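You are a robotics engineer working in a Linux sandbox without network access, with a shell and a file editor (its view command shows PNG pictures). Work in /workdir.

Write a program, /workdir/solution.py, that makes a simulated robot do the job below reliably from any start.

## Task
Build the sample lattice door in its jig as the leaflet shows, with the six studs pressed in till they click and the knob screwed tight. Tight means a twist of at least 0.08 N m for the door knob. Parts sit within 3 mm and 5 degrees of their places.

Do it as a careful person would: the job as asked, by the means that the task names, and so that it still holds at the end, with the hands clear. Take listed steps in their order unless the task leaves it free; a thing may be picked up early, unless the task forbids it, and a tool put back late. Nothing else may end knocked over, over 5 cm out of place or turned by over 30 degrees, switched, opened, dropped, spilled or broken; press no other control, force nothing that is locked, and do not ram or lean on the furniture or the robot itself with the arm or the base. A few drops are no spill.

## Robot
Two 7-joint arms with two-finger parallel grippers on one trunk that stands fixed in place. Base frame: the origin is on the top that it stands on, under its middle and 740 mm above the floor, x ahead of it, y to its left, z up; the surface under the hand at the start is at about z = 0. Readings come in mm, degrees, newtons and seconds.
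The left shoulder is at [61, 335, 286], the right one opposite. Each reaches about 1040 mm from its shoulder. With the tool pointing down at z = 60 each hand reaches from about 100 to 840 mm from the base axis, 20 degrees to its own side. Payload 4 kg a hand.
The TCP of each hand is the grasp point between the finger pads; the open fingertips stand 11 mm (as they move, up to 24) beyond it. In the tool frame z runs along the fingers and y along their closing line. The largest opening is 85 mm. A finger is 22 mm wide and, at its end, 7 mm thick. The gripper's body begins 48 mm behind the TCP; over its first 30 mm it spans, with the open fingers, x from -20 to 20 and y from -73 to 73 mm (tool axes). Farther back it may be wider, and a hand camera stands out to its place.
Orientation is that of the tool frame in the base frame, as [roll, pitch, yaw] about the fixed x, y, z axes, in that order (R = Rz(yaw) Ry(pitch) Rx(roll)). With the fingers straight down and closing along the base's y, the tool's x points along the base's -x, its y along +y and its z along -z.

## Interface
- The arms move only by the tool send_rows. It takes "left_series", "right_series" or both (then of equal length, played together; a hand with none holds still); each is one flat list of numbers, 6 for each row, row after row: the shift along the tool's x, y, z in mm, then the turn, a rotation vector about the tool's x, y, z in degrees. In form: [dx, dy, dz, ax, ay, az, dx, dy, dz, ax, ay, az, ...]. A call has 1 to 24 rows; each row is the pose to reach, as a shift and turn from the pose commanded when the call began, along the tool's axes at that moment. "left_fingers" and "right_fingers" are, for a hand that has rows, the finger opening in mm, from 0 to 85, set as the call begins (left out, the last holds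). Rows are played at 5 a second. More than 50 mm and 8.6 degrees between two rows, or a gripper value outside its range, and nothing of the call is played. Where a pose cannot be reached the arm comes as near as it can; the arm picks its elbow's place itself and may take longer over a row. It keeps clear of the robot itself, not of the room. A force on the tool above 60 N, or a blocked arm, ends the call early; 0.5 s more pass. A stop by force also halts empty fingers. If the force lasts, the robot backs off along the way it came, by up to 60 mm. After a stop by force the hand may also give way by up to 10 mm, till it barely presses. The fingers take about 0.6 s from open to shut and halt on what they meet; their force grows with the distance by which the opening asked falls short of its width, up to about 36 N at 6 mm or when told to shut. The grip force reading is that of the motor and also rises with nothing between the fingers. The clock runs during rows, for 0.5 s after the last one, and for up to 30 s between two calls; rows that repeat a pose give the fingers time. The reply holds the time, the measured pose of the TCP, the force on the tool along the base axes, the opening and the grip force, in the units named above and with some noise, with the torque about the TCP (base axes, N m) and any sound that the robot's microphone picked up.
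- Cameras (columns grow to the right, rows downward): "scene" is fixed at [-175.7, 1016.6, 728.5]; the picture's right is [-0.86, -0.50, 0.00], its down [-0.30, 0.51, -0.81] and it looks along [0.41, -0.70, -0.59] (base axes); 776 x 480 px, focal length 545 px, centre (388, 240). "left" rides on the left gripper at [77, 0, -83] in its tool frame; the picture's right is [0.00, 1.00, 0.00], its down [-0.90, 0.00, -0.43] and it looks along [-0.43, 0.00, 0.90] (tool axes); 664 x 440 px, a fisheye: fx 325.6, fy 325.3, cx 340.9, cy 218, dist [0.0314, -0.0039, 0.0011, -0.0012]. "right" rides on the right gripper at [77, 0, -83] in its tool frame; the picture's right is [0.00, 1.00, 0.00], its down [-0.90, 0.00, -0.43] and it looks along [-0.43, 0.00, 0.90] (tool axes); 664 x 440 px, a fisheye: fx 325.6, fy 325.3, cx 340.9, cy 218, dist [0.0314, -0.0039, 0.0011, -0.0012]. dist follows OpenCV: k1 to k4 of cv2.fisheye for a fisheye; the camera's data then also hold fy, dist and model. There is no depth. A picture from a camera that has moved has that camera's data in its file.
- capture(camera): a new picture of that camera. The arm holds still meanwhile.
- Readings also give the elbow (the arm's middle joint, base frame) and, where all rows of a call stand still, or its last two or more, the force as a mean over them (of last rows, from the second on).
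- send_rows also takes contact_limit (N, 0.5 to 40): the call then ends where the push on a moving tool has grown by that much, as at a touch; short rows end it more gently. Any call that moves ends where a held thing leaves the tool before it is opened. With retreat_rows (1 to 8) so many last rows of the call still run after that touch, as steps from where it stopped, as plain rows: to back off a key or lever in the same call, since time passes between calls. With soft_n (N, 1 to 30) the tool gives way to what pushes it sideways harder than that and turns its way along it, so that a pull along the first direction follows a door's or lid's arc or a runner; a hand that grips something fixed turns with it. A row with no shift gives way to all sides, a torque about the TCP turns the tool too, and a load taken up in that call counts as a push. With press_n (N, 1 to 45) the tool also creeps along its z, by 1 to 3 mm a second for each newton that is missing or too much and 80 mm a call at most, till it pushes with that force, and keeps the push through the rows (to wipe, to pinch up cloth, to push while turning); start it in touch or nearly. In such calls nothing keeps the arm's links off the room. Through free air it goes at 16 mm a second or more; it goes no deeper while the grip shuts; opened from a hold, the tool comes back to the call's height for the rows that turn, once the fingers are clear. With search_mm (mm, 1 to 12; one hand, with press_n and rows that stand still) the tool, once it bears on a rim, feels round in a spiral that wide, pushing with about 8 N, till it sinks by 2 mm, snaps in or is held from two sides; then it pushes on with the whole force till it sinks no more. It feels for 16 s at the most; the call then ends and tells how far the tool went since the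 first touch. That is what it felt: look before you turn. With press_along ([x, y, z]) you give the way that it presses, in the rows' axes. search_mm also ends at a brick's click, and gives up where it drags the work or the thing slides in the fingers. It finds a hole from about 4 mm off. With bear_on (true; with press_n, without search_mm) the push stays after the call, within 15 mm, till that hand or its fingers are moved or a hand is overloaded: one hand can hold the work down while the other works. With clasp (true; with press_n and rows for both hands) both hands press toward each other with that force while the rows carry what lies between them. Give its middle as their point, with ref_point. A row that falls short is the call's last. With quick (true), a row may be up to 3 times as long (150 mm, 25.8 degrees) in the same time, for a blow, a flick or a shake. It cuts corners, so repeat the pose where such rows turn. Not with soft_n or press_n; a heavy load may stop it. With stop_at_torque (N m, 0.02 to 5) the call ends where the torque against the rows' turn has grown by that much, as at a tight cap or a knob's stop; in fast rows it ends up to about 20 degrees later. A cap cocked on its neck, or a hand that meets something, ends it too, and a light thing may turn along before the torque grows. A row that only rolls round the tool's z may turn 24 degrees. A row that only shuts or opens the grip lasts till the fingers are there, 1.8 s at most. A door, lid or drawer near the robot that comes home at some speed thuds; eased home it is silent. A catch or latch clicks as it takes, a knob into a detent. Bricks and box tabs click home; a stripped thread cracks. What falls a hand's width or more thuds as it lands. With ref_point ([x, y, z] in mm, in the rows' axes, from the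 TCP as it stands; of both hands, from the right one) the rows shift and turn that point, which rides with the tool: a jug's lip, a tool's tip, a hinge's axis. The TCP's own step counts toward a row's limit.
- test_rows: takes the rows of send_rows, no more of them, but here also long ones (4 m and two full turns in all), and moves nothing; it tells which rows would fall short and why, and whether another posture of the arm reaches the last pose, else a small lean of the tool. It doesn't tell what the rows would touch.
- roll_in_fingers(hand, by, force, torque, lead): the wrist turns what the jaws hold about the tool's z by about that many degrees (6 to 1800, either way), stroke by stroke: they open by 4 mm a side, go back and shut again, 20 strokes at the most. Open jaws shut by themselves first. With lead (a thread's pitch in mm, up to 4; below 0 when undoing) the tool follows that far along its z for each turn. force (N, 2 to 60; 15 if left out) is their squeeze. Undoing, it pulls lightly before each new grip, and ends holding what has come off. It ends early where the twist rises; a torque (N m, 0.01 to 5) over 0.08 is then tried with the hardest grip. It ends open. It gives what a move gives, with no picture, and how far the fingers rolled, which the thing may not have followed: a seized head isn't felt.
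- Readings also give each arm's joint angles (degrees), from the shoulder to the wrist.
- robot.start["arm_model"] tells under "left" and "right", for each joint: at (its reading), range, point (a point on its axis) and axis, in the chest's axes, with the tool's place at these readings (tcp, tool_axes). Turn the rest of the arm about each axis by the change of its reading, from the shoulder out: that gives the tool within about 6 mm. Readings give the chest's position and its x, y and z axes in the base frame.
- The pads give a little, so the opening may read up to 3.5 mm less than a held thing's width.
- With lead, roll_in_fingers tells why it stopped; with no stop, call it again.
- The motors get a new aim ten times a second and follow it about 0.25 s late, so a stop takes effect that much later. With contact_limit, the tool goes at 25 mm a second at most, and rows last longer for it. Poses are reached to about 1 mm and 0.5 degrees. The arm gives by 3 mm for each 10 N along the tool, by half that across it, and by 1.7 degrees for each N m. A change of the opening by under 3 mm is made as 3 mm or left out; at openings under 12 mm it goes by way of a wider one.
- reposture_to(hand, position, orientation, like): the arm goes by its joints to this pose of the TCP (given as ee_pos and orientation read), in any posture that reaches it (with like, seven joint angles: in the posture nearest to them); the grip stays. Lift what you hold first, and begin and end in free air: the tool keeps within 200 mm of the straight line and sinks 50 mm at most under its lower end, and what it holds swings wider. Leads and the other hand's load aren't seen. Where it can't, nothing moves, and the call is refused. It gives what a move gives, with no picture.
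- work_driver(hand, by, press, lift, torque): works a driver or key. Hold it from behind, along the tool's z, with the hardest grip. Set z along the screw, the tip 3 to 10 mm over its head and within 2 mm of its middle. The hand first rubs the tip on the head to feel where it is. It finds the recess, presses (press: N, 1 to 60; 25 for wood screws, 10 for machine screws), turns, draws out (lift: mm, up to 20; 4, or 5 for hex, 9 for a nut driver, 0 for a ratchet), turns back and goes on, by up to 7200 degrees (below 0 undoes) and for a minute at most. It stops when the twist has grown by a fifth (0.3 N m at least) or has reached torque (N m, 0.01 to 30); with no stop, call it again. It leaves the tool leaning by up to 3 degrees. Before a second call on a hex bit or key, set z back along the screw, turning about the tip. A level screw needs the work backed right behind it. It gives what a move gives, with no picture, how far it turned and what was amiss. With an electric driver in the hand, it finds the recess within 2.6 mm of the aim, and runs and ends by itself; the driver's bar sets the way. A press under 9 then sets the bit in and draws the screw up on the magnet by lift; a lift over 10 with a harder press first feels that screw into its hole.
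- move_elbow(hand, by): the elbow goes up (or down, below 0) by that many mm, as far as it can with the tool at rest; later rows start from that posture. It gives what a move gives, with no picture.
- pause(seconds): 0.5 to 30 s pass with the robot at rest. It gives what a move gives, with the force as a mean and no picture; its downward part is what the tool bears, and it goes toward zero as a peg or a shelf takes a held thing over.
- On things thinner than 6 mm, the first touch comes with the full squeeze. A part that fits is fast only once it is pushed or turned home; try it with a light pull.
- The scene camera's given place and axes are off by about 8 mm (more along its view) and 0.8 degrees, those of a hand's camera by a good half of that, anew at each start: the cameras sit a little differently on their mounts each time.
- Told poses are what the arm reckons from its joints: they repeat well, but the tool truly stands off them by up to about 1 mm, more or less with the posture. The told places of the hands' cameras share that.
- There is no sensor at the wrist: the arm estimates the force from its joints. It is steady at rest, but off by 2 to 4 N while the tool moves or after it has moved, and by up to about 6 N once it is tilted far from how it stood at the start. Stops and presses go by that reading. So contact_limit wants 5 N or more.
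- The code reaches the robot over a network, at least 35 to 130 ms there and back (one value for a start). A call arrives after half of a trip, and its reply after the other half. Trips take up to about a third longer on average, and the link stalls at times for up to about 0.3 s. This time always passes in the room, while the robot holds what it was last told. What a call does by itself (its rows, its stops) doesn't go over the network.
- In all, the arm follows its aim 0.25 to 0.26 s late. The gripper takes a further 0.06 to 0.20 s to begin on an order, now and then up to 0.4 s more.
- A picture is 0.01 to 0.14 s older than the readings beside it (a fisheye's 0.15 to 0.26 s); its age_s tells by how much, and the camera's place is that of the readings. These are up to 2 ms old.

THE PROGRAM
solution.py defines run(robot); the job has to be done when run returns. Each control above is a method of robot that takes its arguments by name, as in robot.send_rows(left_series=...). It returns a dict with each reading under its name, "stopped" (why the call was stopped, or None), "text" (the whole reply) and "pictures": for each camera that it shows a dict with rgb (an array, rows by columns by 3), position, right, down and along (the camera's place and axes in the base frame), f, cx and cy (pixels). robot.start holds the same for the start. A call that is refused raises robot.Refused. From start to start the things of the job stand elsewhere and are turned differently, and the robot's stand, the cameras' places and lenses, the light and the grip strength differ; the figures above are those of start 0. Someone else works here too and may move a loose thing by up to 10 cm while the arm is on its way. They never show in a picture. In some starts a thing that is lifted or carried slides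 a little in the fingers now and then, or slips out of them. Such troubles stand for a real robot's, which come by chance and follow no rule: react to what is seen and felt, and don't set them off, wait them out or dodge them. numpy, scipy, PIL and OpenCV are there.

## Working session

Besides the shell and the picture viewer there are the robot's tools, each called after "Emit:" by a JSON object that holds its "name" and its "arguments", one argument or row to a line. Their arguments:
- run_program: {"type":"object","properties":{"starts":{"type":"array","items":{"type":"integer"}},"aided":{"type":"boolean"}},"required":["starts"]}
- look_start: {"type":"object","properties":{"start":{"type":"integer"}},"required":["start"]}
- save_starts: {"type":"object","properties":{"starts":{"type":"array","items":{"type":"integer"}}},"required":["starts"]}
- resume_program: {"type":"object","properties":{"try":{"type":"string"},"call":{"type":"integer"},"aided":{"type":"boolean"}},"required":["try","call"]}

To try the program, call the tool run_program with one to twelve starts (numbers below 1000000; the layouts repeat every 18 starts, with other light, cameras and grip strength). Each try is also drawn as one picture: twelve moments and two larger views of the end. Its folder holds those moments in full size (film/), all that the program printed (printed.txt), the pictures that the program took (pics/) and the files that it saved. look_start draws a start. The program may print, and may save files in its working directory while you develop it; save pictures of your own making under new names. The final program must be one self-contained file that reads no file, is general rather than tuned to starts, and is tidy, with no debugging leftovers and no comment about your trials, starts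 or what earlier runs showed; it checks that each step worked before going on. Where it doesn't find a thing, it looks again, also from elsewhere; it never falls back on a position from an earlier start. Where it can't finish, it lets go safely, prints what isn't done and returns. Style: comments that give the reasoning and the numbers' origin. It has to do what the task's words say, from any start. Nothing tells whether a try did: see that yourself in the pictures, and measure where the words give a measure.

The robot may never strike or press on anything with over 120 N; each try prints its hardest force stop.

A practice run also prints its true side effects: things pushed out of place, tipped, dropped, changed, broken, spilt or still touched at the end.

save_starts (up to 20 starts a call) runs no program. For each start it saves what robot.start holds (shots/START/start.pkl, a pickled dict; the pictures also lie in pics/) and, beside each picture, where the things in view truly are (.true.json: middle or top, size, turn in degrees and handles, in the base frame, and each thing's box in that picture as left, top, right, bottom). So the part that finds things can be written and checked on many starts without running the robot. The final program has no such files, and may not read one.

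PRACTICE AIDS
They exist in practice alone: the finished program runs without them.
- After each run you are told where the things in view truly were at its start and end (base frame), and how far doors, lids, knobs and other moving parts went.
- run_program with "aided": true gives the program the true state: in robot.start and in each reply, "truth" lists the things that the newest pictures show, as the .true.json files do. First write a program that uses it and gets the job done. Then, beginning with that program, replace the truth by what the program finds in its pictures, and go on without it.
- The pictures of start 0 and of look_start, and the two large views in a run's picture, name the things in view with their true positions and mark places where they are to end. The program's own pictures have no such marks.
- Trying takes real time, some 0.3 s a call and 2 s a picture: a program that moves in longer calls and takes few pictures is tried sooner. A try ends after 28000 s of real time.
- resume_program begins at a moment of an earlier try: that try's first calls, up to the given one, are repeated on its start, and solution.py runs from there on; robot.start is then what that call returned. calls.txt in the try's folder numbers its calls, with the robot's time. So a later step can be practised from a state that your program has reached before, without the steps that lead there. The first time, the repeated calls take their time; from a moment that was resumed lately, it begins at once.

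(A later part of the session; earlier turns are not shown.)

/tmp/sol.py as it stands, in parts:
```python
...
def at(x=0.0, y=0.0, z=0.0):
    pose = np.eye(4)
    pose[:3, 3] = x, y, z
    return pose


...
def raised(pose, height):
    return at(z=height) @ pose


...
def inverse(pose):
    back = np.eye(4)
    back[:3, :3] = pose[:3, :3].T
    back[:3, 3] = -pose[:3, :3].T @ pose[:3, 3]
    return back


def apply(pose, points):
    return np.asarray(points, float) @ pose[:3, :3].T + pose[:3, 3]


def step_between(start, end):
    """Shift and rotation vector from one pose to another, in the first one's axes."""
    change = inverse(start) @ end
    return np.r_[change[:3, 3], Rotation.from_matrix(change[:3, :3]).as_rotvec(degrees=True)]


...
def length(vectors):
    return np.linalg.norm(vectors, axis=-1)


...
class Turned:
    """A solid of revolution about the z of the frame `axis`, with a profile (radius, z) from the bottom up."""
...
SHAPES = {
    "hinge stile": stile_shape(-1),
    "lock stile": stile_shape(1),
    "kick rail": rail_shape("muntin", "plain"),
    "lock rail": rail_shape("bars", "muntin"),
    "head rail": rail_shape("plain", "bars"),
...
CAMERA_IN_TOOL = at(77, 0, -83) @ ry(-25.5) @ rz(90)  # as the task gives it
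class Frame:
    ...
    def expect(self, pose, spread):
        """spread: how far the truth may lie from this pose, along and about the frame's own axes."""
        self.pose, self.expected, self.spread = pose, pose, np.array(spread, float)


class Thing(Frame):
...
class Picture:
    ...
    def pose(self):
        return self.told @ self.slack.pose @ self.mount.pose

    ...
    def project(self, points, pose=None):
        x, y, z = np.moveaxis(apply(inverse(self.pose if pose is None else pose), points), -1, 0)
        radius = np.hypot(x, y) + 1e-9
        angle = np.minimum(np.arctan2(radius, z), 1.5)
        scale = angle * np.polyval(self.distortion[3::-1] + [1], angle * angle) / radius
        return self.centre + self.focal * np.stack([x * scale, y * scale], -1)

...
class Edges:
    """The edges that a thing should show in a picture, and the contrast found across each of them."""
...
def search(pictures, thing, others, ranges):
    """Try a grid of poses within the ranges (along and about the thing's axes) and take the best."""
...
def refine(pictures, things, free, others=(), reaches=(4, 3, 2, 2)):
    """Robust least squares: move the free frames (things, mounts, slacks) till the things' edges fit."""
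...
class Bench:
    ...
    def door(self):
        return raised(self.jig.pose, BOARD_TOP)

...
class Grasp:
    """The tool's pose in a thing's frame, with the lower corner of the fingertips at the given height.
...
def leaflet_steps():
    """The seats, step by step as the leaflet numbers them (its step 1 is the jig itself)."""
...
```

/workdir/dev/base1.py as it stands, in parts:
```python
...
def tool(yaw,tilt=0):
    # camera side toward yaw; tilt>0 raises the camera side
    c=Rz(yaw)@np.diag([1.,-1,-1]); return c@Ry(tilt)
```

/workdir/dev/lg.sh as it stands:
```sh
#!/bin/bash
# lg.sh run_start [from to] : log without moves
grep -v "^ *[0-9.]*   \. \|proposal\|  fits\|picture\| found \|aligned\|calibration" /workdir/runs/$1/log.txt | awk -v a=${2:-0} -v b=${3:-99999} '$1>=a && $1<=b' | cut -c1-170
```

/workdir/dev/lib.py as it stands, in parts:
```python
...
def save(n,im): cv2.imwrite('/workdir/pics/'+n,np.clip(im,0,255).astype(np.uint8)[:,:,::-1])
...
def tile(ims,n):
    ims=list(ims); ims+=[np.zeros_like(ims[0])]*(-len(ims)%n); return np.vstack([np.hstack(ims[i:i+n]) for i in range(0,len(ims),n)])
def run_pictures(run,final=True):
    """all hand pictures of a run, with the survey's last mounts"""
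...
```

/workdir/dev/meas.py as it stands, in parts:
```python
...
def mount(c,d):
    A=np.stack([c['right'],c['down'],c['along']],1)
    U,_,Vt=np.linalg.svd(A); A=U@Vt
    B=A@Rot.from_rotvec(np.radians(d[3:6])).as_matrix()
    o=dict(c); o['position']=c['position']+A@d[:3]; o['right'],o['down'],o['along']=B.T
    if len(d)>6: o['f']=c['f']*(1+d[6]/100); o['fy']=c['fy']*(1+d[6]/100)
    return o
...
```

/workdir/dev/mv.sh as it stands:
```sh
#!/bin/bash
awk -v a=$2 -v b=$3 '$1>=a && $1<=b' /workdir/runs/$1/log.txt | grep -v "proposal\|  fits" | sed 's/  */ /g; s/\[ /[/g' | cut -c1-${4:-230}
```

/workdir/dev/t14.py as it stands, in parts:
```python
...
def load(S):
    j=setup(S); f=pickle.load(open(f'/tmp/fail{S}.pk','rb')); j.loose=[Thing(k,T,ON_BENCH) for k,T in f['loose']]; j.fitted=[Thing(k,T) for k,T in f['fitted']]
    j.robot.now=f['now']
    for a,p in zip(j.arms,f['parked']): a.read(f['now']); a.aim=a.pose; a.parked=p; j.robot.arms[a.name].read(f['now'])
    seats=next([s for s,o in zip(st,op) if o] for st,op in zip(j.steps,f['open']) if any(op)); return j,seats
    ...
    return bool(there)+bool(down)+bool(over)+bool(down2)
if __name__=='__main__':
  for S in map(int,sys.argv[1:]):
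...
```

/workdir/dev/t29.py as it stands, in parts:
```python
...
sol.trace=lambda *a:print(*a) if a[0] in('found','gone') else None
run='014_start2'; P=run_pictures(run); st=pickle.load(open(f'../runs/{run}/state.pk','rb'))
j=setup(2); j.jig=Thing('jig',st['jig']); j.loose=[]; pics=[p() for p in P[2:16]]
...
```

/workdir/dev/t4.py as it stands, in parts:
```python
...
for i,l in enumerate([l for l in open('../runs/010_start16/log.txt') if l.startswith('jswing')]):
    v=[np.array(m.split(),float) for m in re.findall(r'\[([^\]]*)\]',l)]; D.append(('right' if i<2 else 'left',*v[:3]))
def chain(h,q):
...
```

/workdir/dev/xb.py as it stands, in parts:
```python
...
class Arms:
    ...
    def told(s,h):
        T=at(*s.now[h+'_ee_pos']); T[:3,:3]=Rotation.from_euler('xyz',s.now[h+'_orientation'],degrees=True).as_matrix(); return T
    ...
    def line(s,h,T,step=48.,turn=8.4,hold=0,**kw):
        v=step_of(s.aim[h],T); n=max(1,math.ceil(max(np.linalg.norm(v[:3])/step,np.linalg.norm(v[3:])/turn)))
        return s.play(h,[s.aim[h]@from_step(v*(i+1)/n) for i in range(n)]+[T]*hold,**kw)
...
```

```bash
cd /workdir; dev/lg.sh 016_start15 758 1010 | sed 's/  */ /g' | cut -c1-110 | head -50; echo; dev/lg.sh 016_start6 90 900 | sed 's/  */ /g' | grep -v "in hand.*xx\|gripped" | awk '/stud/{f=1} /stile|rail/{f=0} f' | cut -c1-110 | head -75
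```

```text
 761.4 lowered 0.35
 764.8 misfit stud [0.4, 0.3, -0.34, -0.04, 0.15, 0.13] 0.67 0.73
 764.8 PLAN stud left detour [506.4 567.3 -0. ] [12.2 -0.1 26.7] 12.42
 773.1 inspected stud [-1.7 0.4 0. -0. -0. -6.5] 0.64 27.33
 805.4 PLAN stud right seat [484.5 180.1 0. ] [13.1 0. 28.5] 18.0
 817.7 inspected stud [-6.1 -3.9 0. 0. -0. 17. ] 0.71 22.35
 836.1 in hand [-4.97, 0.05, -2.87, -0.01, 3.34, 0.02] 0.57
 838.0 in hand [-6.21, 0.03, -3.95, -0.0, 3.22, 0.07] 0.52
 839.6 in hand [-8.64, 0.12, -5.68, -0.02, 3.8, 0.06] 0.48
 843.2 lowered -0.55
 846.7 misfit stud [0.56, 1.19, -0.66, -0.15, 0.16, 0.15] 1.56 0.08
 865.2 MISHAP the stud does not sit in its place
 865.2 PLAN stud right detour [221.3 283. 0. ] [12. 1.8 26.3] 20.88
 892.2 inspected stud [ 1.9 -0.2 -0. 0. -0. 0.9] 0.6 13.71
 919.2 PLAN stud right seat [364.5 180. 0. ] [14.5 0. 28.4] 30.0
 927.3 inspected stud [-4. -0.8 0. 0. -0. 2.3] 0.61 16.99
 938.9 in hand [-6.62, -0.01, -4.13, 0.0, -5.75, -0.0] 0.54
 940.5 in hand [-7.97, -0.15, -4.6, 0.03, -5.05, -0.02] 0.52
 942.1 in hand [-2.92, -0.13, -2.87, 0.02, -10.55, -0.02] 0.5
 945.8 lowered 0.17
 949.5 misfit stud [0.8, 1.15, -1.9, -0.14, 0.41, 0.05] 2.49 0.6
 966.8 touched 0.39 0
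 968.8 stud pressed 20 True
 975.0 touched 0.49 0
 979.1 stud pressed 32 True
 985.5 touched 0.69 0
 989.6 stud pressed 32 True
 998.0 touched 0.59 0
1000.0 stud pressed 20 True
1006.3 touched -0.43 6
1008.3 stud pressed 20 True

 99.8 PLAN stud left detour [391.3 379.4 0.1] [-3. -6.7 26.5] 45.12
 149.1 inspected stud [ 0.1 -0.5 -0.1 0. 0. 0.3] 0.78 26.56
 178.4 PLAN stud left detour [155.8 410.5 0.1] [10.1 -0. 27.5] 30.0
 184.1 inspected stud [ 1.5 0.1 -0.1 -0. -0. 0.3] 0.74 24.92
 434.0 PLAN stud left seat [191.1 570.3 0. ] [13.1 0. 28.5] 18.0
 449.9 inspected stud [-1.3 -0.2 0. 0. 0. 0.2] 0.75 22.68
 462.8 in hand [-0.98, 0.16, 0.23, -0.03, 0.65, -0.08] 0.7
 464.7 in hand [-1.68, 0.24, -0.34, -0.04, 1.09, -0.07] 0.64
 466.4 in hand [-1.09, 0.23, 0.02, -0.04, 1.13, -0.07] 0.65
 470.1 lowered -0.54
 473.5 misfit stud [0.87, 0.32, -0.29, -0.04, 0.25, 0.27] 1.09 0.71
 473.5 PLAN stud left seat [496.6 638.5 0. ] [13.1 0. 28.5] 18.0
 483.1 inspected stud [-0.3 -0.2 0. 0. 0. -1.7] 0.75 23.14
 504.6 in hand [-0.37, -0.01, 0.29, 0.0, 0.83, 0.08] 0.65
 506.6 in hand [-2.63, 0.17, -1.4, -0.03, 1.25, 0.03] 0.66
 508.3 in hand [-2.32, 0.19, -1.28, -0.03, 0.92, 0.04] 0.6
 512.1 lowered 3.09
 513.3 in hand [-2.11, 0.23, -0.04, -0.04, 6.31, 0.01] 0.56
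 515.1 in hand [-1.51, 0.18, -0.47, -0.03, 1.23, 0.05] 0.66
 516.8 in hand [-2.47, 0.21, -1.33, -0.04, 1.14, 0.05] 0.66
 520.5 lowered 3.31
 521.7 in hand [-3.1, 0.23, -0.39, -0.05, 7.98, 0.02] 0.58
 523.5 in hand [-4.92, 0.17, -2.95, -0.04, 3.43, 0.08] 0.65
 525.2 in hand [-4.42, 0.2, -2.49, -0.04, 3.66, 0.08] 0.66
 529.1 lowered 1.39
 532.5 misfit stud [0.25, -0.15, -0.34, 0.02, 0.06, -0.01] 0.47 0.04
 538.3 MISHAP the stud does not sit in its place
 549.5 PLAN stud left seat [554.7 569.6 0. ] [14.5 0. 28.4] 30.0
 576.2 gone stud [554.7 569.6 0. ]
 576.2 MISHAP the stud is not where it was
 578.6 PLAN stud left seat [561.5 571.6 0. ] [13.1 0. 28.5] 18.0
 585.1 inspected stud [-0.9 0.6 -0. 0. 0. -2.1] 0.75 23.17
 605.0 in hand [0.48, -0.05, 0.22, 0.01, 1.03, 0.06] 0.68
 607.1 in hand [-1.85, -0.0, -1.59, 0.0, 1.8, 0.08] 0.64
 608.8 in hand [-1.45, -0.02, -1.17, 0.0, 2.44, 0.13] 0.67
 612.5 lowered 4.71
 613.7 in hand [-1.39, 0.05, -1.22, -0.01, 2.21, 0.13] 0.62
 617.2 lowered 4.19
 618.4 in hand [-4.37, 0.13, -3.6, -0.02, 2.44, 0.12] 0.61
 620.2 in hand [-4.02, 0.12, -3.29, -0.02, 2.69, 0.14] 0.64
 623.9 lowered 1.3
 627.5 misfit stud [-0.02, 0.05, 0.03, -0.01, -0.0, 0.02] 0.07 0.02
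 633.4 MISHAP the stud does not sit in its place
 644.5 PLAN stud left seat [248.8 647.8 -0. ] [17.4 0. 26.8] 45.0
 659.5 inspected stud [-0.5 -0.3 0.1 0. 0. -1.9] 0.72 10.7
 676.4 in hand [-1.99, 0.11, -0.82, -0.02, -2.69, 0.01] 0.66
 678.1 in hand [2.72, 0.17, 0.59, -0.03, -1.63, 0.01] 0.7
 679.7 in hand [2.99, 0.27, 0.77, -0.05, -1.41, 0.04] 0.67
 683.4 lowered -0.32
 686.8 misfit stud [0.74, -0.25, 0.12, 0.03, 0.53, -0.02] 0.95 0.77
 686.8 PLAN stud left seat [ -4.1 431.3 0.2] [17.4 0. 26.8] 45.0
 712.3 inspected stud [-1. -0.4 -0.1 0. 0. -1.1] 0.72 12.05
 730.2 in hand [-1.33, 0.08, 0.39, -0.01, 0.98, 0.01] 0.71
 732.0 in hand [-0.02, 0.11, 0.85, -0.02, 2.23, 0.01] 0.71
 733.6 in hand [-1.99, 0.15, -0.0, -0.03, -0.34, 0.02] 0.69
 737.1 lowered 0.98
 740.8 misfit stud [0.81, -0.32, 0.35, 0.04, 0.56, 0.03] 1.13 0.78
 740.8 PLAN stud left detour [519.6 513.8 0.1] [-2.4 -3.8 27.7] 44.0
 764.0 inspected stud [ 0.2 0.3 -0.1 -0. -0. -0.8] 0.76 23.78
 790.5 PLAN stud left seat [474.7 569.7 0. ] [17.4 0. 26.8] 45.0
 802.5 gone stud [474.7 569.7 0. ]
 802.5 MISHAP the stud is not where it was
 804.9 PLAN stud left seat [477.2 578. 0.1] [14.5 0. 28.4] 30.0
 814.7 inspected stud [ 0.3 0.3 -0. 0. -0. 0.5] 0.75 21.21
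 829.3 in hand [0.24, 0.01, 0.07, -0.0, -2.72, 0.02] 0.69
 831.0 in hand [-1.14, 0.12, -0.7, -0.02, -2.62, 0.01] 0.69
 832.5 in hand [-0.88, 0.14, -0.51, -0.02, -2.56, -0.01] 0.67
 835.8 lowered 5.18
 837.0 in hand [-0.43, 0.17, -0.27, -0.03, -2.58, -0.05] 0.69
 840.4 lowered 5.37
 841.6 in hand [-0.09, 0.19, -0.09, -0.03, -2.63, -0.08] 0.71
 843.1 in hand [-1.35, 0.22, -0.7, -0.04, -2.37, -0.11] 0.68
 844.6 in hand [-0.88, 0.24, -0.42, -0.04, -2.25, -0.15] 0.68
 848.0 lowered 4.7
 849.2 in hand [-0.38, 0.31, -0.2, -0.05, -2.34, -0.18] 0.69
```

```bash
cd /workdir; dev/mv.sh 016_start6 824 900 150 | grep -v "found\|gone" | cut -c1-150 | head -70
```

```text
 828.5 . l [225.8 424.9 85.3] d [0.7 -0.9 -0.4] 0.2 F [-0.7 -0.2 -0.9] w 13.6 [13 60 40 108 -10 79 -144] 
 829.3 . l [225.6 424.9 85.4] d [0.5 -0.9 -0.3] 0.2 F [-0.7 0. -1.1] w 13.6 [13 60 40 108 -10 79 -144] 
 829.3 picture 87 left
 829.3 aligned [0.53, -0.34, -0.14, 0.18, 0.09, 0.04]
 829.3 in hand [0.24, 0.01, 0.07, -0.0, -2.72, 0.02] 0.69
 831.0 . l [224.7 425.3 70.1] d [0.1 -0.5 -0.9] 0.1 F [1.2 -0.7 -0.9] w 13.6 [13 60 40 110 -11 75 -144] 
 831.0 picture 88 left
 831.0 aligned [0.17, -0.34, 0.52, 0.19, -0.01, 0.03]
 831.0 in hand [-1.14, 0.12, -0.7, -0.02, -2.62, 0.01] 0.69
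 832.5 . l [226.3 426.1 73.1] d [0.3 -0.2 -0.4] 0.2 F [0.4 -0.5 -1.2] w 13.6 [13 60 40 109 -11 76 -144] 
 832.5 picture 89 left
 832.5 aligned [0.75, -0.4, -0.62, 0.22, 0.0, 0.03]
 832.5 in hand [-0.88, 0.14, -0.51, -0.02, -2.56, -0.01] 0.67
 834.0 . l [225.7 425.2 71.7] d [0.4 -0. -0.4] 0.3 F [0.5 -0.3 -0.3] w 13.6 [13 60 40 109 -11 76 -144] 
 835.8 . l [225.5 425.1 62.5] d [0.2 -0.1 4.4] 0.3 F [1.3 -0.8 1.5] w 13.6 {'contact': 5} [13 61 39 109 -12 75 -144] ["stopped in row 6 (left hand): t
 835.8 lowered 5.18
 837.0 . l [225.6 425.1 71.2] d [0.1 0. -0.3] 0.1 F [0.7 0.2 -2.2] w 13.6 [13 60 40 109 -11 76 -144] 
 837.0 picture 90 left
 837.0 aligned [0.34, -0.4, -0.18, 0.25, -0.02, 0.01]
 837.0 in hand [-0.43, 0.17, -0.27, -0.03, -2.58, -0.05] 0.69
 838.6 . l [225.5 425.2 72.3] d [0.2 -0.3 0.6] 0.4 F [0.9 -0.1 -2.5] w 13.6 [14 60 40 110 -11 75 -144] 
 840.4 . l [225.3 425. 62.6] d [-0. -0.5 4.9] 0.4 F [1.7 0.6 1.9] w 13.6 {'contact': 5} [14 61 40 109 -12 74 -144] ["stopped in row 6 (left hand): the
 840.4 lowered 5.37
 841.6 . l [225.3 425.1 71.9] d [0. 0.1 0.3] 0.1 F [-0.3 0.5 -1. ] w 13.6 [14 60 40 110 -11 75 -144] 
 841.6 picture 91 left
 841.6 aligned [0.89, -0.35, -0.58, 0.24, -0.06, -0.01]
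 841.6 in hand [-0.09, 0.19, -0.09, -0.03, -2.63, -0.08] 0.71
 843.1 . l [225.3 425.2 70.4] d [0.3 0.2 0. ] 0.2 F [0.5 -1.1 -0.5] w 13.6 [14 60 40 109 -11 75 -144] 
 843.1 picture 92 left
 843.1 aligned [0.22, -0.23, 0.41, 0.24, 0.02, 0.04]
 843.1 in hand [-1.35, 0.22, -0.7, -0.04, -2.37, -0.11] 0.68
 844.6 . l [226.1 426.3 72.9] d [0.3 0.6 0.4] 0.6 F [0.9 -0.3 -2. ] w 13.6 [13 60 40 109 -11 76 -144] 
 844.6 picture 93 left
 844.6 aligned [0.13, -0.18, 0.12, 0.2, 0.04, -0.01]
 844.6 in hand [-0.88, 0.24, -0.42, -0.04, -2.25, -0.15] 0.68
 846.1 . l [225.8 426.2 71.7] d [-0.1 1. 0.1] 0.5 F [0.8 -1.3 -0.2] w 13.6 [14 60 40 109 -11 76 -144] 
 848.0 . l [227.4 425.7 62.6] d [-0. 0.5 5. ] 0.5 F [0. 0.2 1.7] w 13.6 {'contact': 5} [13 62 40 108 -12 75 -144] ["stopped in row 6 (left hand): the 
 848.0 lowered 4.7
 849.2 . l [227.4 425.5 71.4] d [0. -0.2 -0.2] 0.1 F [0.5 -0.5 -1.5] w 13.6 [14 61 40 109 -11 76 -144] 
 849.2 picture 94 left
 849.2 aligned [0.41, 0.1, 0.28, 0.27, -0.0, 0.01]
 849.2 in hand [-0.38, 0.31, -0.2, -0.05, -2.34, -0.18] 0.69
 850.8 . l [225.1 425.5 71.6] d [-0.6 -0.3 -0.3] 0.4 F [0.1 0.1 -0.6] w 13.6 [14 60 40 110 -12 75 -144] 
 850.8 picture 95 left
 850.8 aligned [0.23, 0.02, 0.21, 0.3, -0.0, 0.08]
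 850.8 in hand [0.03, 0.32, 0.02, -0.05, -2.51, -0.23] 0.7
 852.2 . l [225.1 425.5 71.5] d [-0.8 -0.6 -0.2] 0.6 F [0.2 0. -0.6] w 13.6 [14 60 40 110 -12 75 -144] 
 854.2 . l [224.4 426. 58. ] d [0. -0.1 0.3] 0.6 F [0.8 -0.2 1.3] w 13.6 {'contact': 5} [14 62 40 109 -12 74 -144] 
 854.2 lowered 0.75
 855.2 . l [224.2 426.2 57.5] d [-0.2 0.1 -0.2] 0.3 F [0.9 -0.8 0.2] w 23.5 {'left_fi': 23.6} [13 62 40 109 -13 74 -144] 
 856.7 . l [224.2 426.1 73.5] d [-0.2 0. -0.2] 0.3 F [1. 1.1 -2.1] w 23.5 [14 60 41 110 -12 76 -143] 
 857.7 . l [223.9 425.7 85.4] d [-0.5 -0.4 -0.3] 0.4 F [0.9 0.3 -2.6] w 50.3 {'left_fi': 50.0} [14 58 41 110 -11 77 -143] 
 857.7 picture 96 left
 857.7 aligned [-0.05, -0.03, -0.25, 0.17, 0.17, 0.05]
 857.7 misfit stud [1.21, -0.23, -0.1, 0.03, 0.65, -0.08] 1.42 0.73
 871.3 . l [280.7 376.5 95.6] d [-0.5 0.3 -0.7] 0.4 F [-1.3 1.1 -1.5] w 85.3 {'left_fi': 85.0} [-22 35 -18 117 12 61 -4] 
 876.2 . l [346.3 326.8 104.7] d [-0.7 -0.6 0. ] 0.4 F [-2.3 1.3 -1.5] w 85.3 {'left_fi': 85.0} [-50 43 -66 121 37 54 106] 
 876.2 picture 97 left
 876.2 inspected stud [0.4 -0.2 -1.3 0. 0. -0.5] 0.61 13.02
 876.2 MISHAP no arm can take a stud to its place
 886.6 . l [363.6 322. 103. ] d [-0.7 -0.6 -0.1] 0.4 F [-2.8 0.7 -0.9] w 85.3 {'left_fi': 85.0} [-47 44 -65 118 37 56 106] 
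 886.6 picture 98 left
 886.6 inspected stud [-0.6 0.6 0.6 0. -0. 0.4] 0.56 9.6
 886.6 MISHAP no arm can take a stud to its place
 896.2 . l [345.1 326.5 104. ] d [-1.2 -0.8 0.2] 0.5 F [0.7 -1.1 -1. ] w 85.3 {'left_fi': 85.0} [-50 43 -66 122 37 54 106] 
 896.2 picture 99 left
 896.2 inspected stud [0.6 0. -0.4 0. 0. -0.8] 0.64 14.52
 896.2 MISHAP no arm can take a stud to its place
```

```bash
cd /workdir/dev; grep "found stud" ../runs/016_start6/log.txt | tail -7; cat > t30.py <<'E'
from lib import *
P=run_pictures('016_start6'); Q=run_pictures('016_start15'); n=[int(l.split()[2]) for l in open('../runs/016_start15/log.txt') if 'picture' in l and float(l.split()[0])==949.5][0]
def c(p,pt,h=75,sc=3):
    u=p.project(np.array(pt,float)).astype(int); im=cv2.copyMakeBorder(p.rgb,h,h,h,h,0); return cv2.resize(im[u[1]:u[1]+2*h,u[0]:u[0]+2*h],None,fx=sc,fy=sc,interpolation=cv2.INTER_CUBIC)
save('p.png',tile([c(P[96](),(299,293,19)),c(P[88](),(203,426,40),45,5),c(Q[n-1](),(254,264,36),45,5),c(Q[n-2](),(254,264,46),45,5)],2))
E
python3 t30.py
```

```text
  99.8 found stud [496.6 638.5   0. ] 44.0 0.72 0
  99.8 found stud [519.6 513.8   0.1] -139.7 0.73 0
  99.8 found stud [155.8 410.5   0.1] -11.1 0.72 0
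 538.3 found stud [301.7 293.9  12.9] 1.1 0.59 0
 576.2 found stud [561.5 571.6   0. ] 119.0 0.74 0
 633.4 found stud [317.2 288.9  12.5] 28.1 0.44 0
 802.5 found stud [477.2 578.    0.1] 173.9 0.69 0
```

View /workdir/pics/p.png

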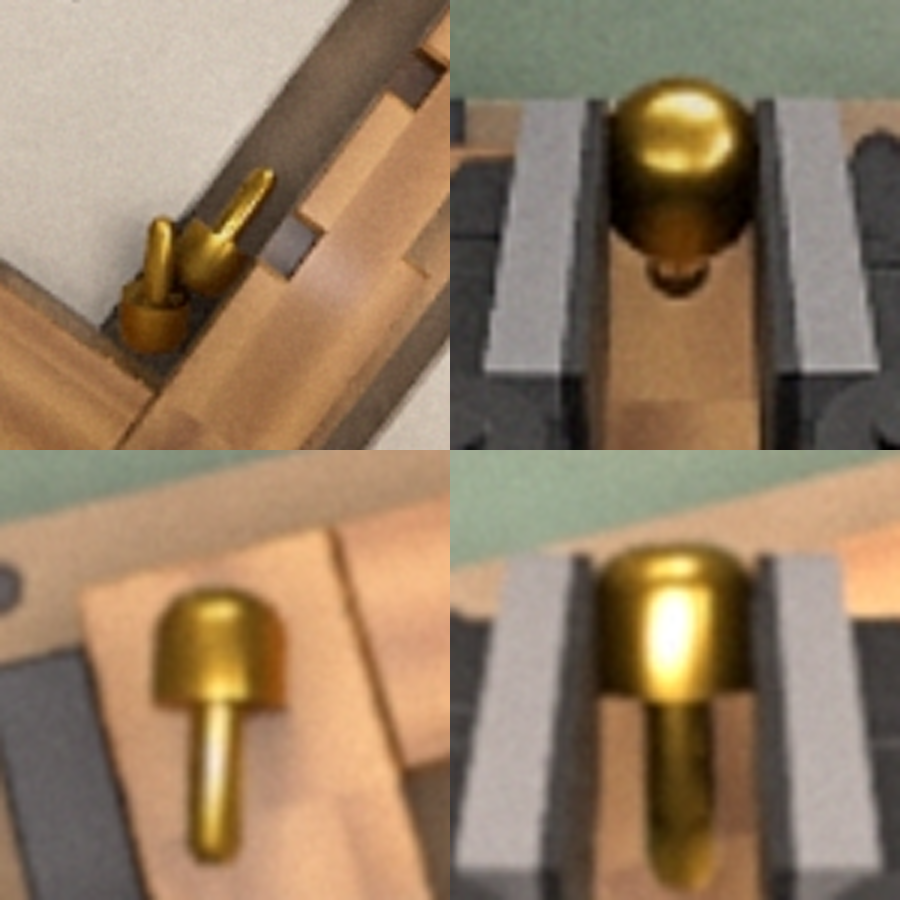

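```bash
cd /workdir/dev; cat > t31.py <<'E'
from lib import *
def stud_pics(run):
    """(picture number, time, lean, attempt index) of in-hand stud pictures"""
    out=[]; kind=None
    for l in open(f'../runs/{run}/log.txt'):
        w=l.split()
        if len(w)>3 and w[1]=='PLAN': kind=w[2]; lean=float(w[-1]); k=0
        if len(w)>2 and w[1]=='picture': n=int(w[2])
        if len(w)>2 and w[1]=='in' and kind=='stud': out.append((n,float(w[0]),lean,k)); k+=1
    return out
if __name__=='__main__':
  ims=[]
  for run in ('016_start15','016_start6'):
    P=run_pictures(run); L=stud_pics(run)
    for i,(n,t,lean,k) in enumerate(L):
        if k==0 or i+1==len(L) or L[i+1][3]==0:
            p=P[n-1](); u=p.project(np.array([0,0,17.]),CAMERA_IN_TOOL@p.mount.pose).astype(int); im=cv2.resize(p.rgb[u[1]-48:u[1]+48,u[0]-26:u[0]+26],None,fx=2.3,fy=2.3,interpolation=cv2.INTER_CUBIC)
            cv2.putText(im,'%d L%d k%d'%(t,lean,k),(2,12),0,.42,(255,255,255)); ims.append(im)
  save('p.png',tile(ims,10))
E
python3 t31.py
```

```text
(no output)
```

View /workdir/pics/p.png

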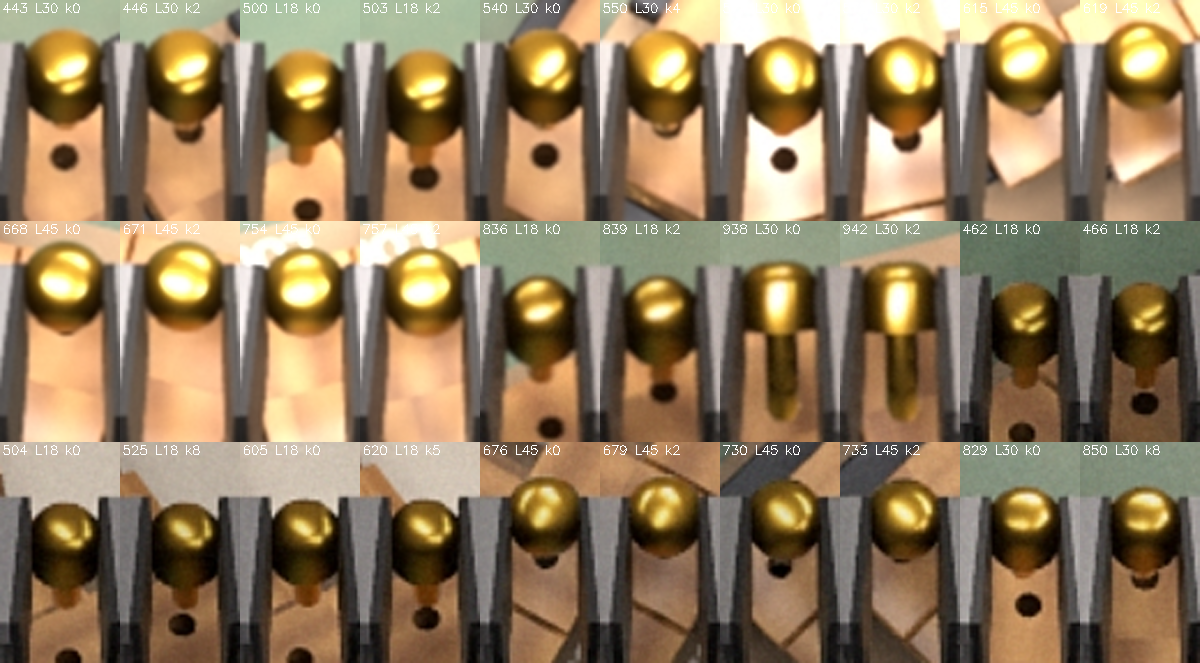

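```bash
cd /workdir/dev; dev=1; ../dev/mv.sh 016_start15 927 939 140 | grep -v "picture\|aligned" | cut -c1-125; cat > t32.py <<'E'
from lib import *
import re
sol.trace=lambda *a:None
G={18:5.4,30:2.0,45:-0.3}
HOLE=Turned([(0,-0.3),(2.7,-0.3),(2.7,0),(0,0)],[(-3,3,-3,3,-1,0)]); SHAPES['hole']=HOLE
def events(run):
    kind=None; out=[]
    for l in open(f'../runs/{run}/log.txt'):
        w=l.split()
        if len(w)<3: continue
        if w[1]=='PLAN': kind=w[2]; cur=dict(lean=float(w[-1]),seq=[]); out+=[cur]*(kind=='stud' and w[4]=='seat')
        if kind!='stud': continue
        if w[1]=='picture': n=int(w[2])
        if w[1]=='in': cur['seq'].append(('pic',n,float(w[0])))
        if w[1]=='.' and "'contact': 5" in l and cur['seq'] and 'end' not in cur: cur['seq'].append(('low',np.array(re.findall(r'\[([^\]]*)\]',l)[0].split(),float),float(w[0])))
        if w[1]=='misfit' and 'end' not in cur: cur['end']=float(w[-1])
    return [c for c in out if c['seq']]
def scene(run):
    st=pickle.load(open(f'../runs/{run}/state.pk','rb')); jig=Thing('jig',st['jig']); door=raised(jig.pose,12); S=leaflet_steps()
    return jig,door,[Thing(s.kind,door@s.pose) for s in S[0]+S[1]],[door@s.pose for s in S[2]]
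if __name__=='__main__':
  for run in sys.argv[1:]:
    P=run_pictures(run); K=pickle.load(open(f'../runs/{run}/pics.pk','rb')); jig,door,wood,seats=scene(run); print(run)
    for c in events(run):
        lean=round(c['lean']); nominal=inverse(Grasp(13.6,1.3,G[lean],pitch=-lean).pose); line=''
        for k,(what,v,t) in enumerate(c['seq']):
            if what=='pic':
                p=P[v-1](); told=K[v-1][2]; cam=inverse(told)@p.told; th=Thing('stud',told@nominal); seat=min(seats,key=lambda s:length(s[:3,3]-th.place))
                p.slack.expect(at(),(1.5,1.5,1.5,.3,.3,.3)); refine([p],[jig]+wood,[p.slack],[jig,th]+wood,(6,4,3,2,2)); tool=p.told@p.slack.pose@inverse(cam)
                seen=Thing('stud',tool@nominal,(1.2,.5,.5,.01,1,.3)); search([p],seen,(),(3,0,3,0,0,0)); refine([p],[seen],[seen],(),(3,2,2))
                hole=Thing('hole',seat,(1,1,.01,.01,.01,.01)); n=Edges(p,hole,[seen]).count; refine([p],[hole],[hole],[seen],(3,2,2))
                ax=np.array([seen.pose[:3,2],seen.pose[:3,1]])
                if k==0: hole0=hole.place; line+=' hole%d %s'%(n,(ax@(hole.place-seat[:3,3])).round(1)); line+=' hand %s'%step_between(nominal,inverse(tool)@seen.pose)[[0,2,4]].round(1)
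            else:
                tip=apply(seen.pose,(-16.2,0,7))+v-told[:3,3]; line+=' | %s z%.1f'%((ax@(tip-seat[:3,3])).round(1),tip[2]-seat[2,3])
        print('%4d L%d'%(c['seq'][0][2],lean),line.replace('[ ','[').replace('  ',' '),'OK' if c.get('end',0)>.4 else 'FELL',flush=True)
E
python3 -c "import lib"; (python3 t32.py 016_start15 016_start6 014_start3 > /tmp/a.txt 2>&1 & python3 t32.py 014_start2 014_start7 014_start10 014_start16 > /tmp/b.txt 2>&1; wait); cat /tmp/a.txt /tmp/b.txt | cut -c1-170
```

```text
 927.3 . r [350.5 183.4 83.9] d [0.1 0. 0.5] 0.2 F [-0.3 -2. -1. ] w 50.4 {'right_f': 50.0} [57 56 -36 78 64 72 53] 
 927.3 inspected stud [-4. -0.8 0. 0. -0. 2.3] 0.61 16.99
 929.6 . r [354.4 182.9 83.4] d [0.1 0.3 -0. ] 0.2 F [-1.5 -0.8 -0.6] w 50.4 {'right_f': 50.0} [56 56 -36 80 66 71 55] 
 930.8 . r [354.7 182.6 50.3] d [0.4 -0. -0.2] 0.2 F [-1.3 0.4 -0.6] w 25.2 {'right_f': 25.6} [56 59 -36 80 68 69 52] 
 932.6 . r [354.6 183.3 28.4] d [0.3 0.7 -0.1] 0.2 F [0. -1. -0.6] w 25.2 {'contact': 7} [57 61 -35 80 70 67 50] 
 933.6 . r [354.6 183.3 28.6] d [0.3 0.7 0.1] 0.2 F [-0.1 -0.8 -0.4] w 14.0 {'right_f': 0.0} [57 61 -35 81 70 67 50] 
 935.2 . r [354.9 182.6 84.1] d [0.6 -0. 0.7] 0.2 F [-1.6 -0.8 -3.7] w 14.0 [56 56 -36 80 66 71 54] 
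 938.9 . r [274.9 258.8 86.1] d [0.6 0.3 0.4] 0.2 F [1.1 1.1 1.9] w 14.0 [35 90 -72 33 16 92 103] 
 938.9 in hand [-6.62, -0.01, -4.13, 0.0, -5.75, -0.0] 0.54
016_start15
 443 L30  hole30 [-0.2 0.2] hand [0.7 -0.3 -0. ] | [2.6 0.9] z0.9 FELL
 500 L18  hole30 [-0.2 0.1] hand [0. -0. -0.] | [5.3 -0.1] z-0.7 FELL
 540 L30  hole30 [-0.2 0.5] hand [0.3 -0.2 -0.2] | [1. 1.1] z-0.5 | [-0.1 0.1] z-5.8 OK
 574 L30  hole30 [0.1 0.1] hand [-0.7 0.3 -0.1] | [0.9 0. ] z-3.1 OK
 615 L45  hole12 [0.5 -0.3] hand [0.3 -0.2 0.1] | [0.1 -0.2] z-4.0 OK
 668 L45  hole14 [-0.1 -0. ] hand [0.6 -0.3 0.2] | [-0.3 0.4] z-4.9 OK
 754 L45  hole10 [0.3 0.2] hand [-0.1 0.4 0. ] | [-1.2 -0.6] z-5.9 OK
 836 L18  hole30 [-0.1 0. ] hand [-0.3 0.1 0.2] | [6.7 -1.2] z0.2 FELL
 938 L30  hole30 [0.1 -0.8] hand [-0.1 0. -0. ] | [3. -0.9] z0.1 OK
016_start6
 462 L18  hole30 [0.3 0. ] hand [-0.8 0.2 0.2] | [1. 0.4] z-6.9 OK
 504 L18  hole30 [0.1 0.2] hand [-0.4 0.2 0.3] | [1.4 0.1] z-1.8 | [1.9 0.6] z-1.5 | [3.1 1.9] z-1.9 FELL
 605 L18  hole30 [0. 0.3] hand [0.3 0. 0.3] | [1.7 -0.6] z-0.9 | [0.9 0.8] z-1.0 | [4.6 1.1] z-1.4 FELL
 676 L45  hole18 [0.7 0. ] hand [0. 0. 0.] | [-0.6 -0.2] z-9.8 OK
 730 L45  hole26 [0.7 0.3] hand [-0.4 0.4 -0.1] | [0. -0.4] z-3.2 OK
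 829 L30  hole30 [-0.1 -0.1] hand [-0.4 0.2 0.1] | [1.4 -0. ] z-0.6 | [0.9 0.6] z-0.9 | [3.1 0. ] z-1.3 | [-0.1 -0.6] z-6.1 OK
014_start3
014_start2
 280 L18  hole30 [-0.3 0.1] hand [-1.1 0.3 -0.1] | [0.8 -1.2] z-6.0 OK
 322 L18  hole30 [-0.1 -1. ] hand [-0.2 0.1 -0. ] | [0.4 -0.6] z-5.9 OK
 356 L18  hole30 [-0.8 -0.6] hand [0. -0. 0.] | [0.7 -0.2] z-6.6 OK
 383 L30  hole30 [0. 0.2] hand [-0.2 0.1 -0. ] | [0.3 -0. ] z-7.5 OK
 464 L18  hole30 [0.3 -0.2] hand [-0.8 0.3 0.1] | [0.9 0.2] z-7.2 OK
 504 L18  hole30 [-0.4 0.1] hand [-0.  0.1 0.2] | [0.6 0.2] z-1.2 | [-0.1 -0.2] z-7.6 OK
014_start7
 293 L18  hole30 [0.2 -0. ] hand [-0.1 0.1 -0. ] | [-0.5 -0.1] z-7.2 OK
 324 L18  hole30 [0.2 -0.2] hand [-0.2 0.1 -0.1] | [1. -0.2] z-4.8 OK
 363 L18  hole30 [-0.1 0.1] hand [0.1 -0.  0.1] | [-0.6 -1.2] z-6.0 OK
 396 L18  hole30 [-0.2 -0. ] hand [0.3 -0.  0.2] | [0.4 1.2] z-5.9 OK
 442 L30  hole30 [0. -0.1] hand [0.1 -0.1 -0.1] | [0.9 -0.5] z-7.5 OK
 498 L18  hole30 [0.1 0.1] hand [0.7 -0.1 0.1] | [-0.7 1. ] z-6.9 OK
014_start10
 351 L18  hole30 [0.2 -0.2] hand [1.6 -0.4 0.4] | [0.4 -0.1] z-5.3 OK
 380 L30  hole30 [-0.1 0. ] hand [-0.7 0.3 0.2] | [-2.  0.2] z-7.7 OK
 452 L18  hole30 [-0.2 -0.4] hand [-0.1 0.1 0.1] | [-1.3 0. ] z-6.0 OK
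 558 L18  hole30 [0.1 0.1] hand [0.5 -0.  0.4] | [-0.8 0.6] z-7.5 OK
Traceback (most recent call last):
  File "/workdir/dev/t32.py", line 23, in <module>
    P=run_pictures(run); K=pickle.load(open(f'../runs/{run}/pics.pk','rb')); jig,door,wood,seats=scene(run); print(run)
                                                                                                 ~~~~~^^^^^
  File "/workdir/dev/t32.py", line 19, in scene
    st=pickle.load(open(f'../runs/{run}/state.pk','rb')); jig=Thing('jig',st['jig']); door=raised(jig.pose,12); S=leaflet_steps()
                   ~~~~^^^^^^^^^^^^^^^^^^^^^^^^^^^^^^^^
FileNotFoundError: [Errno 2] No such file or directory: '../runs/014_start16/state.pk'
```

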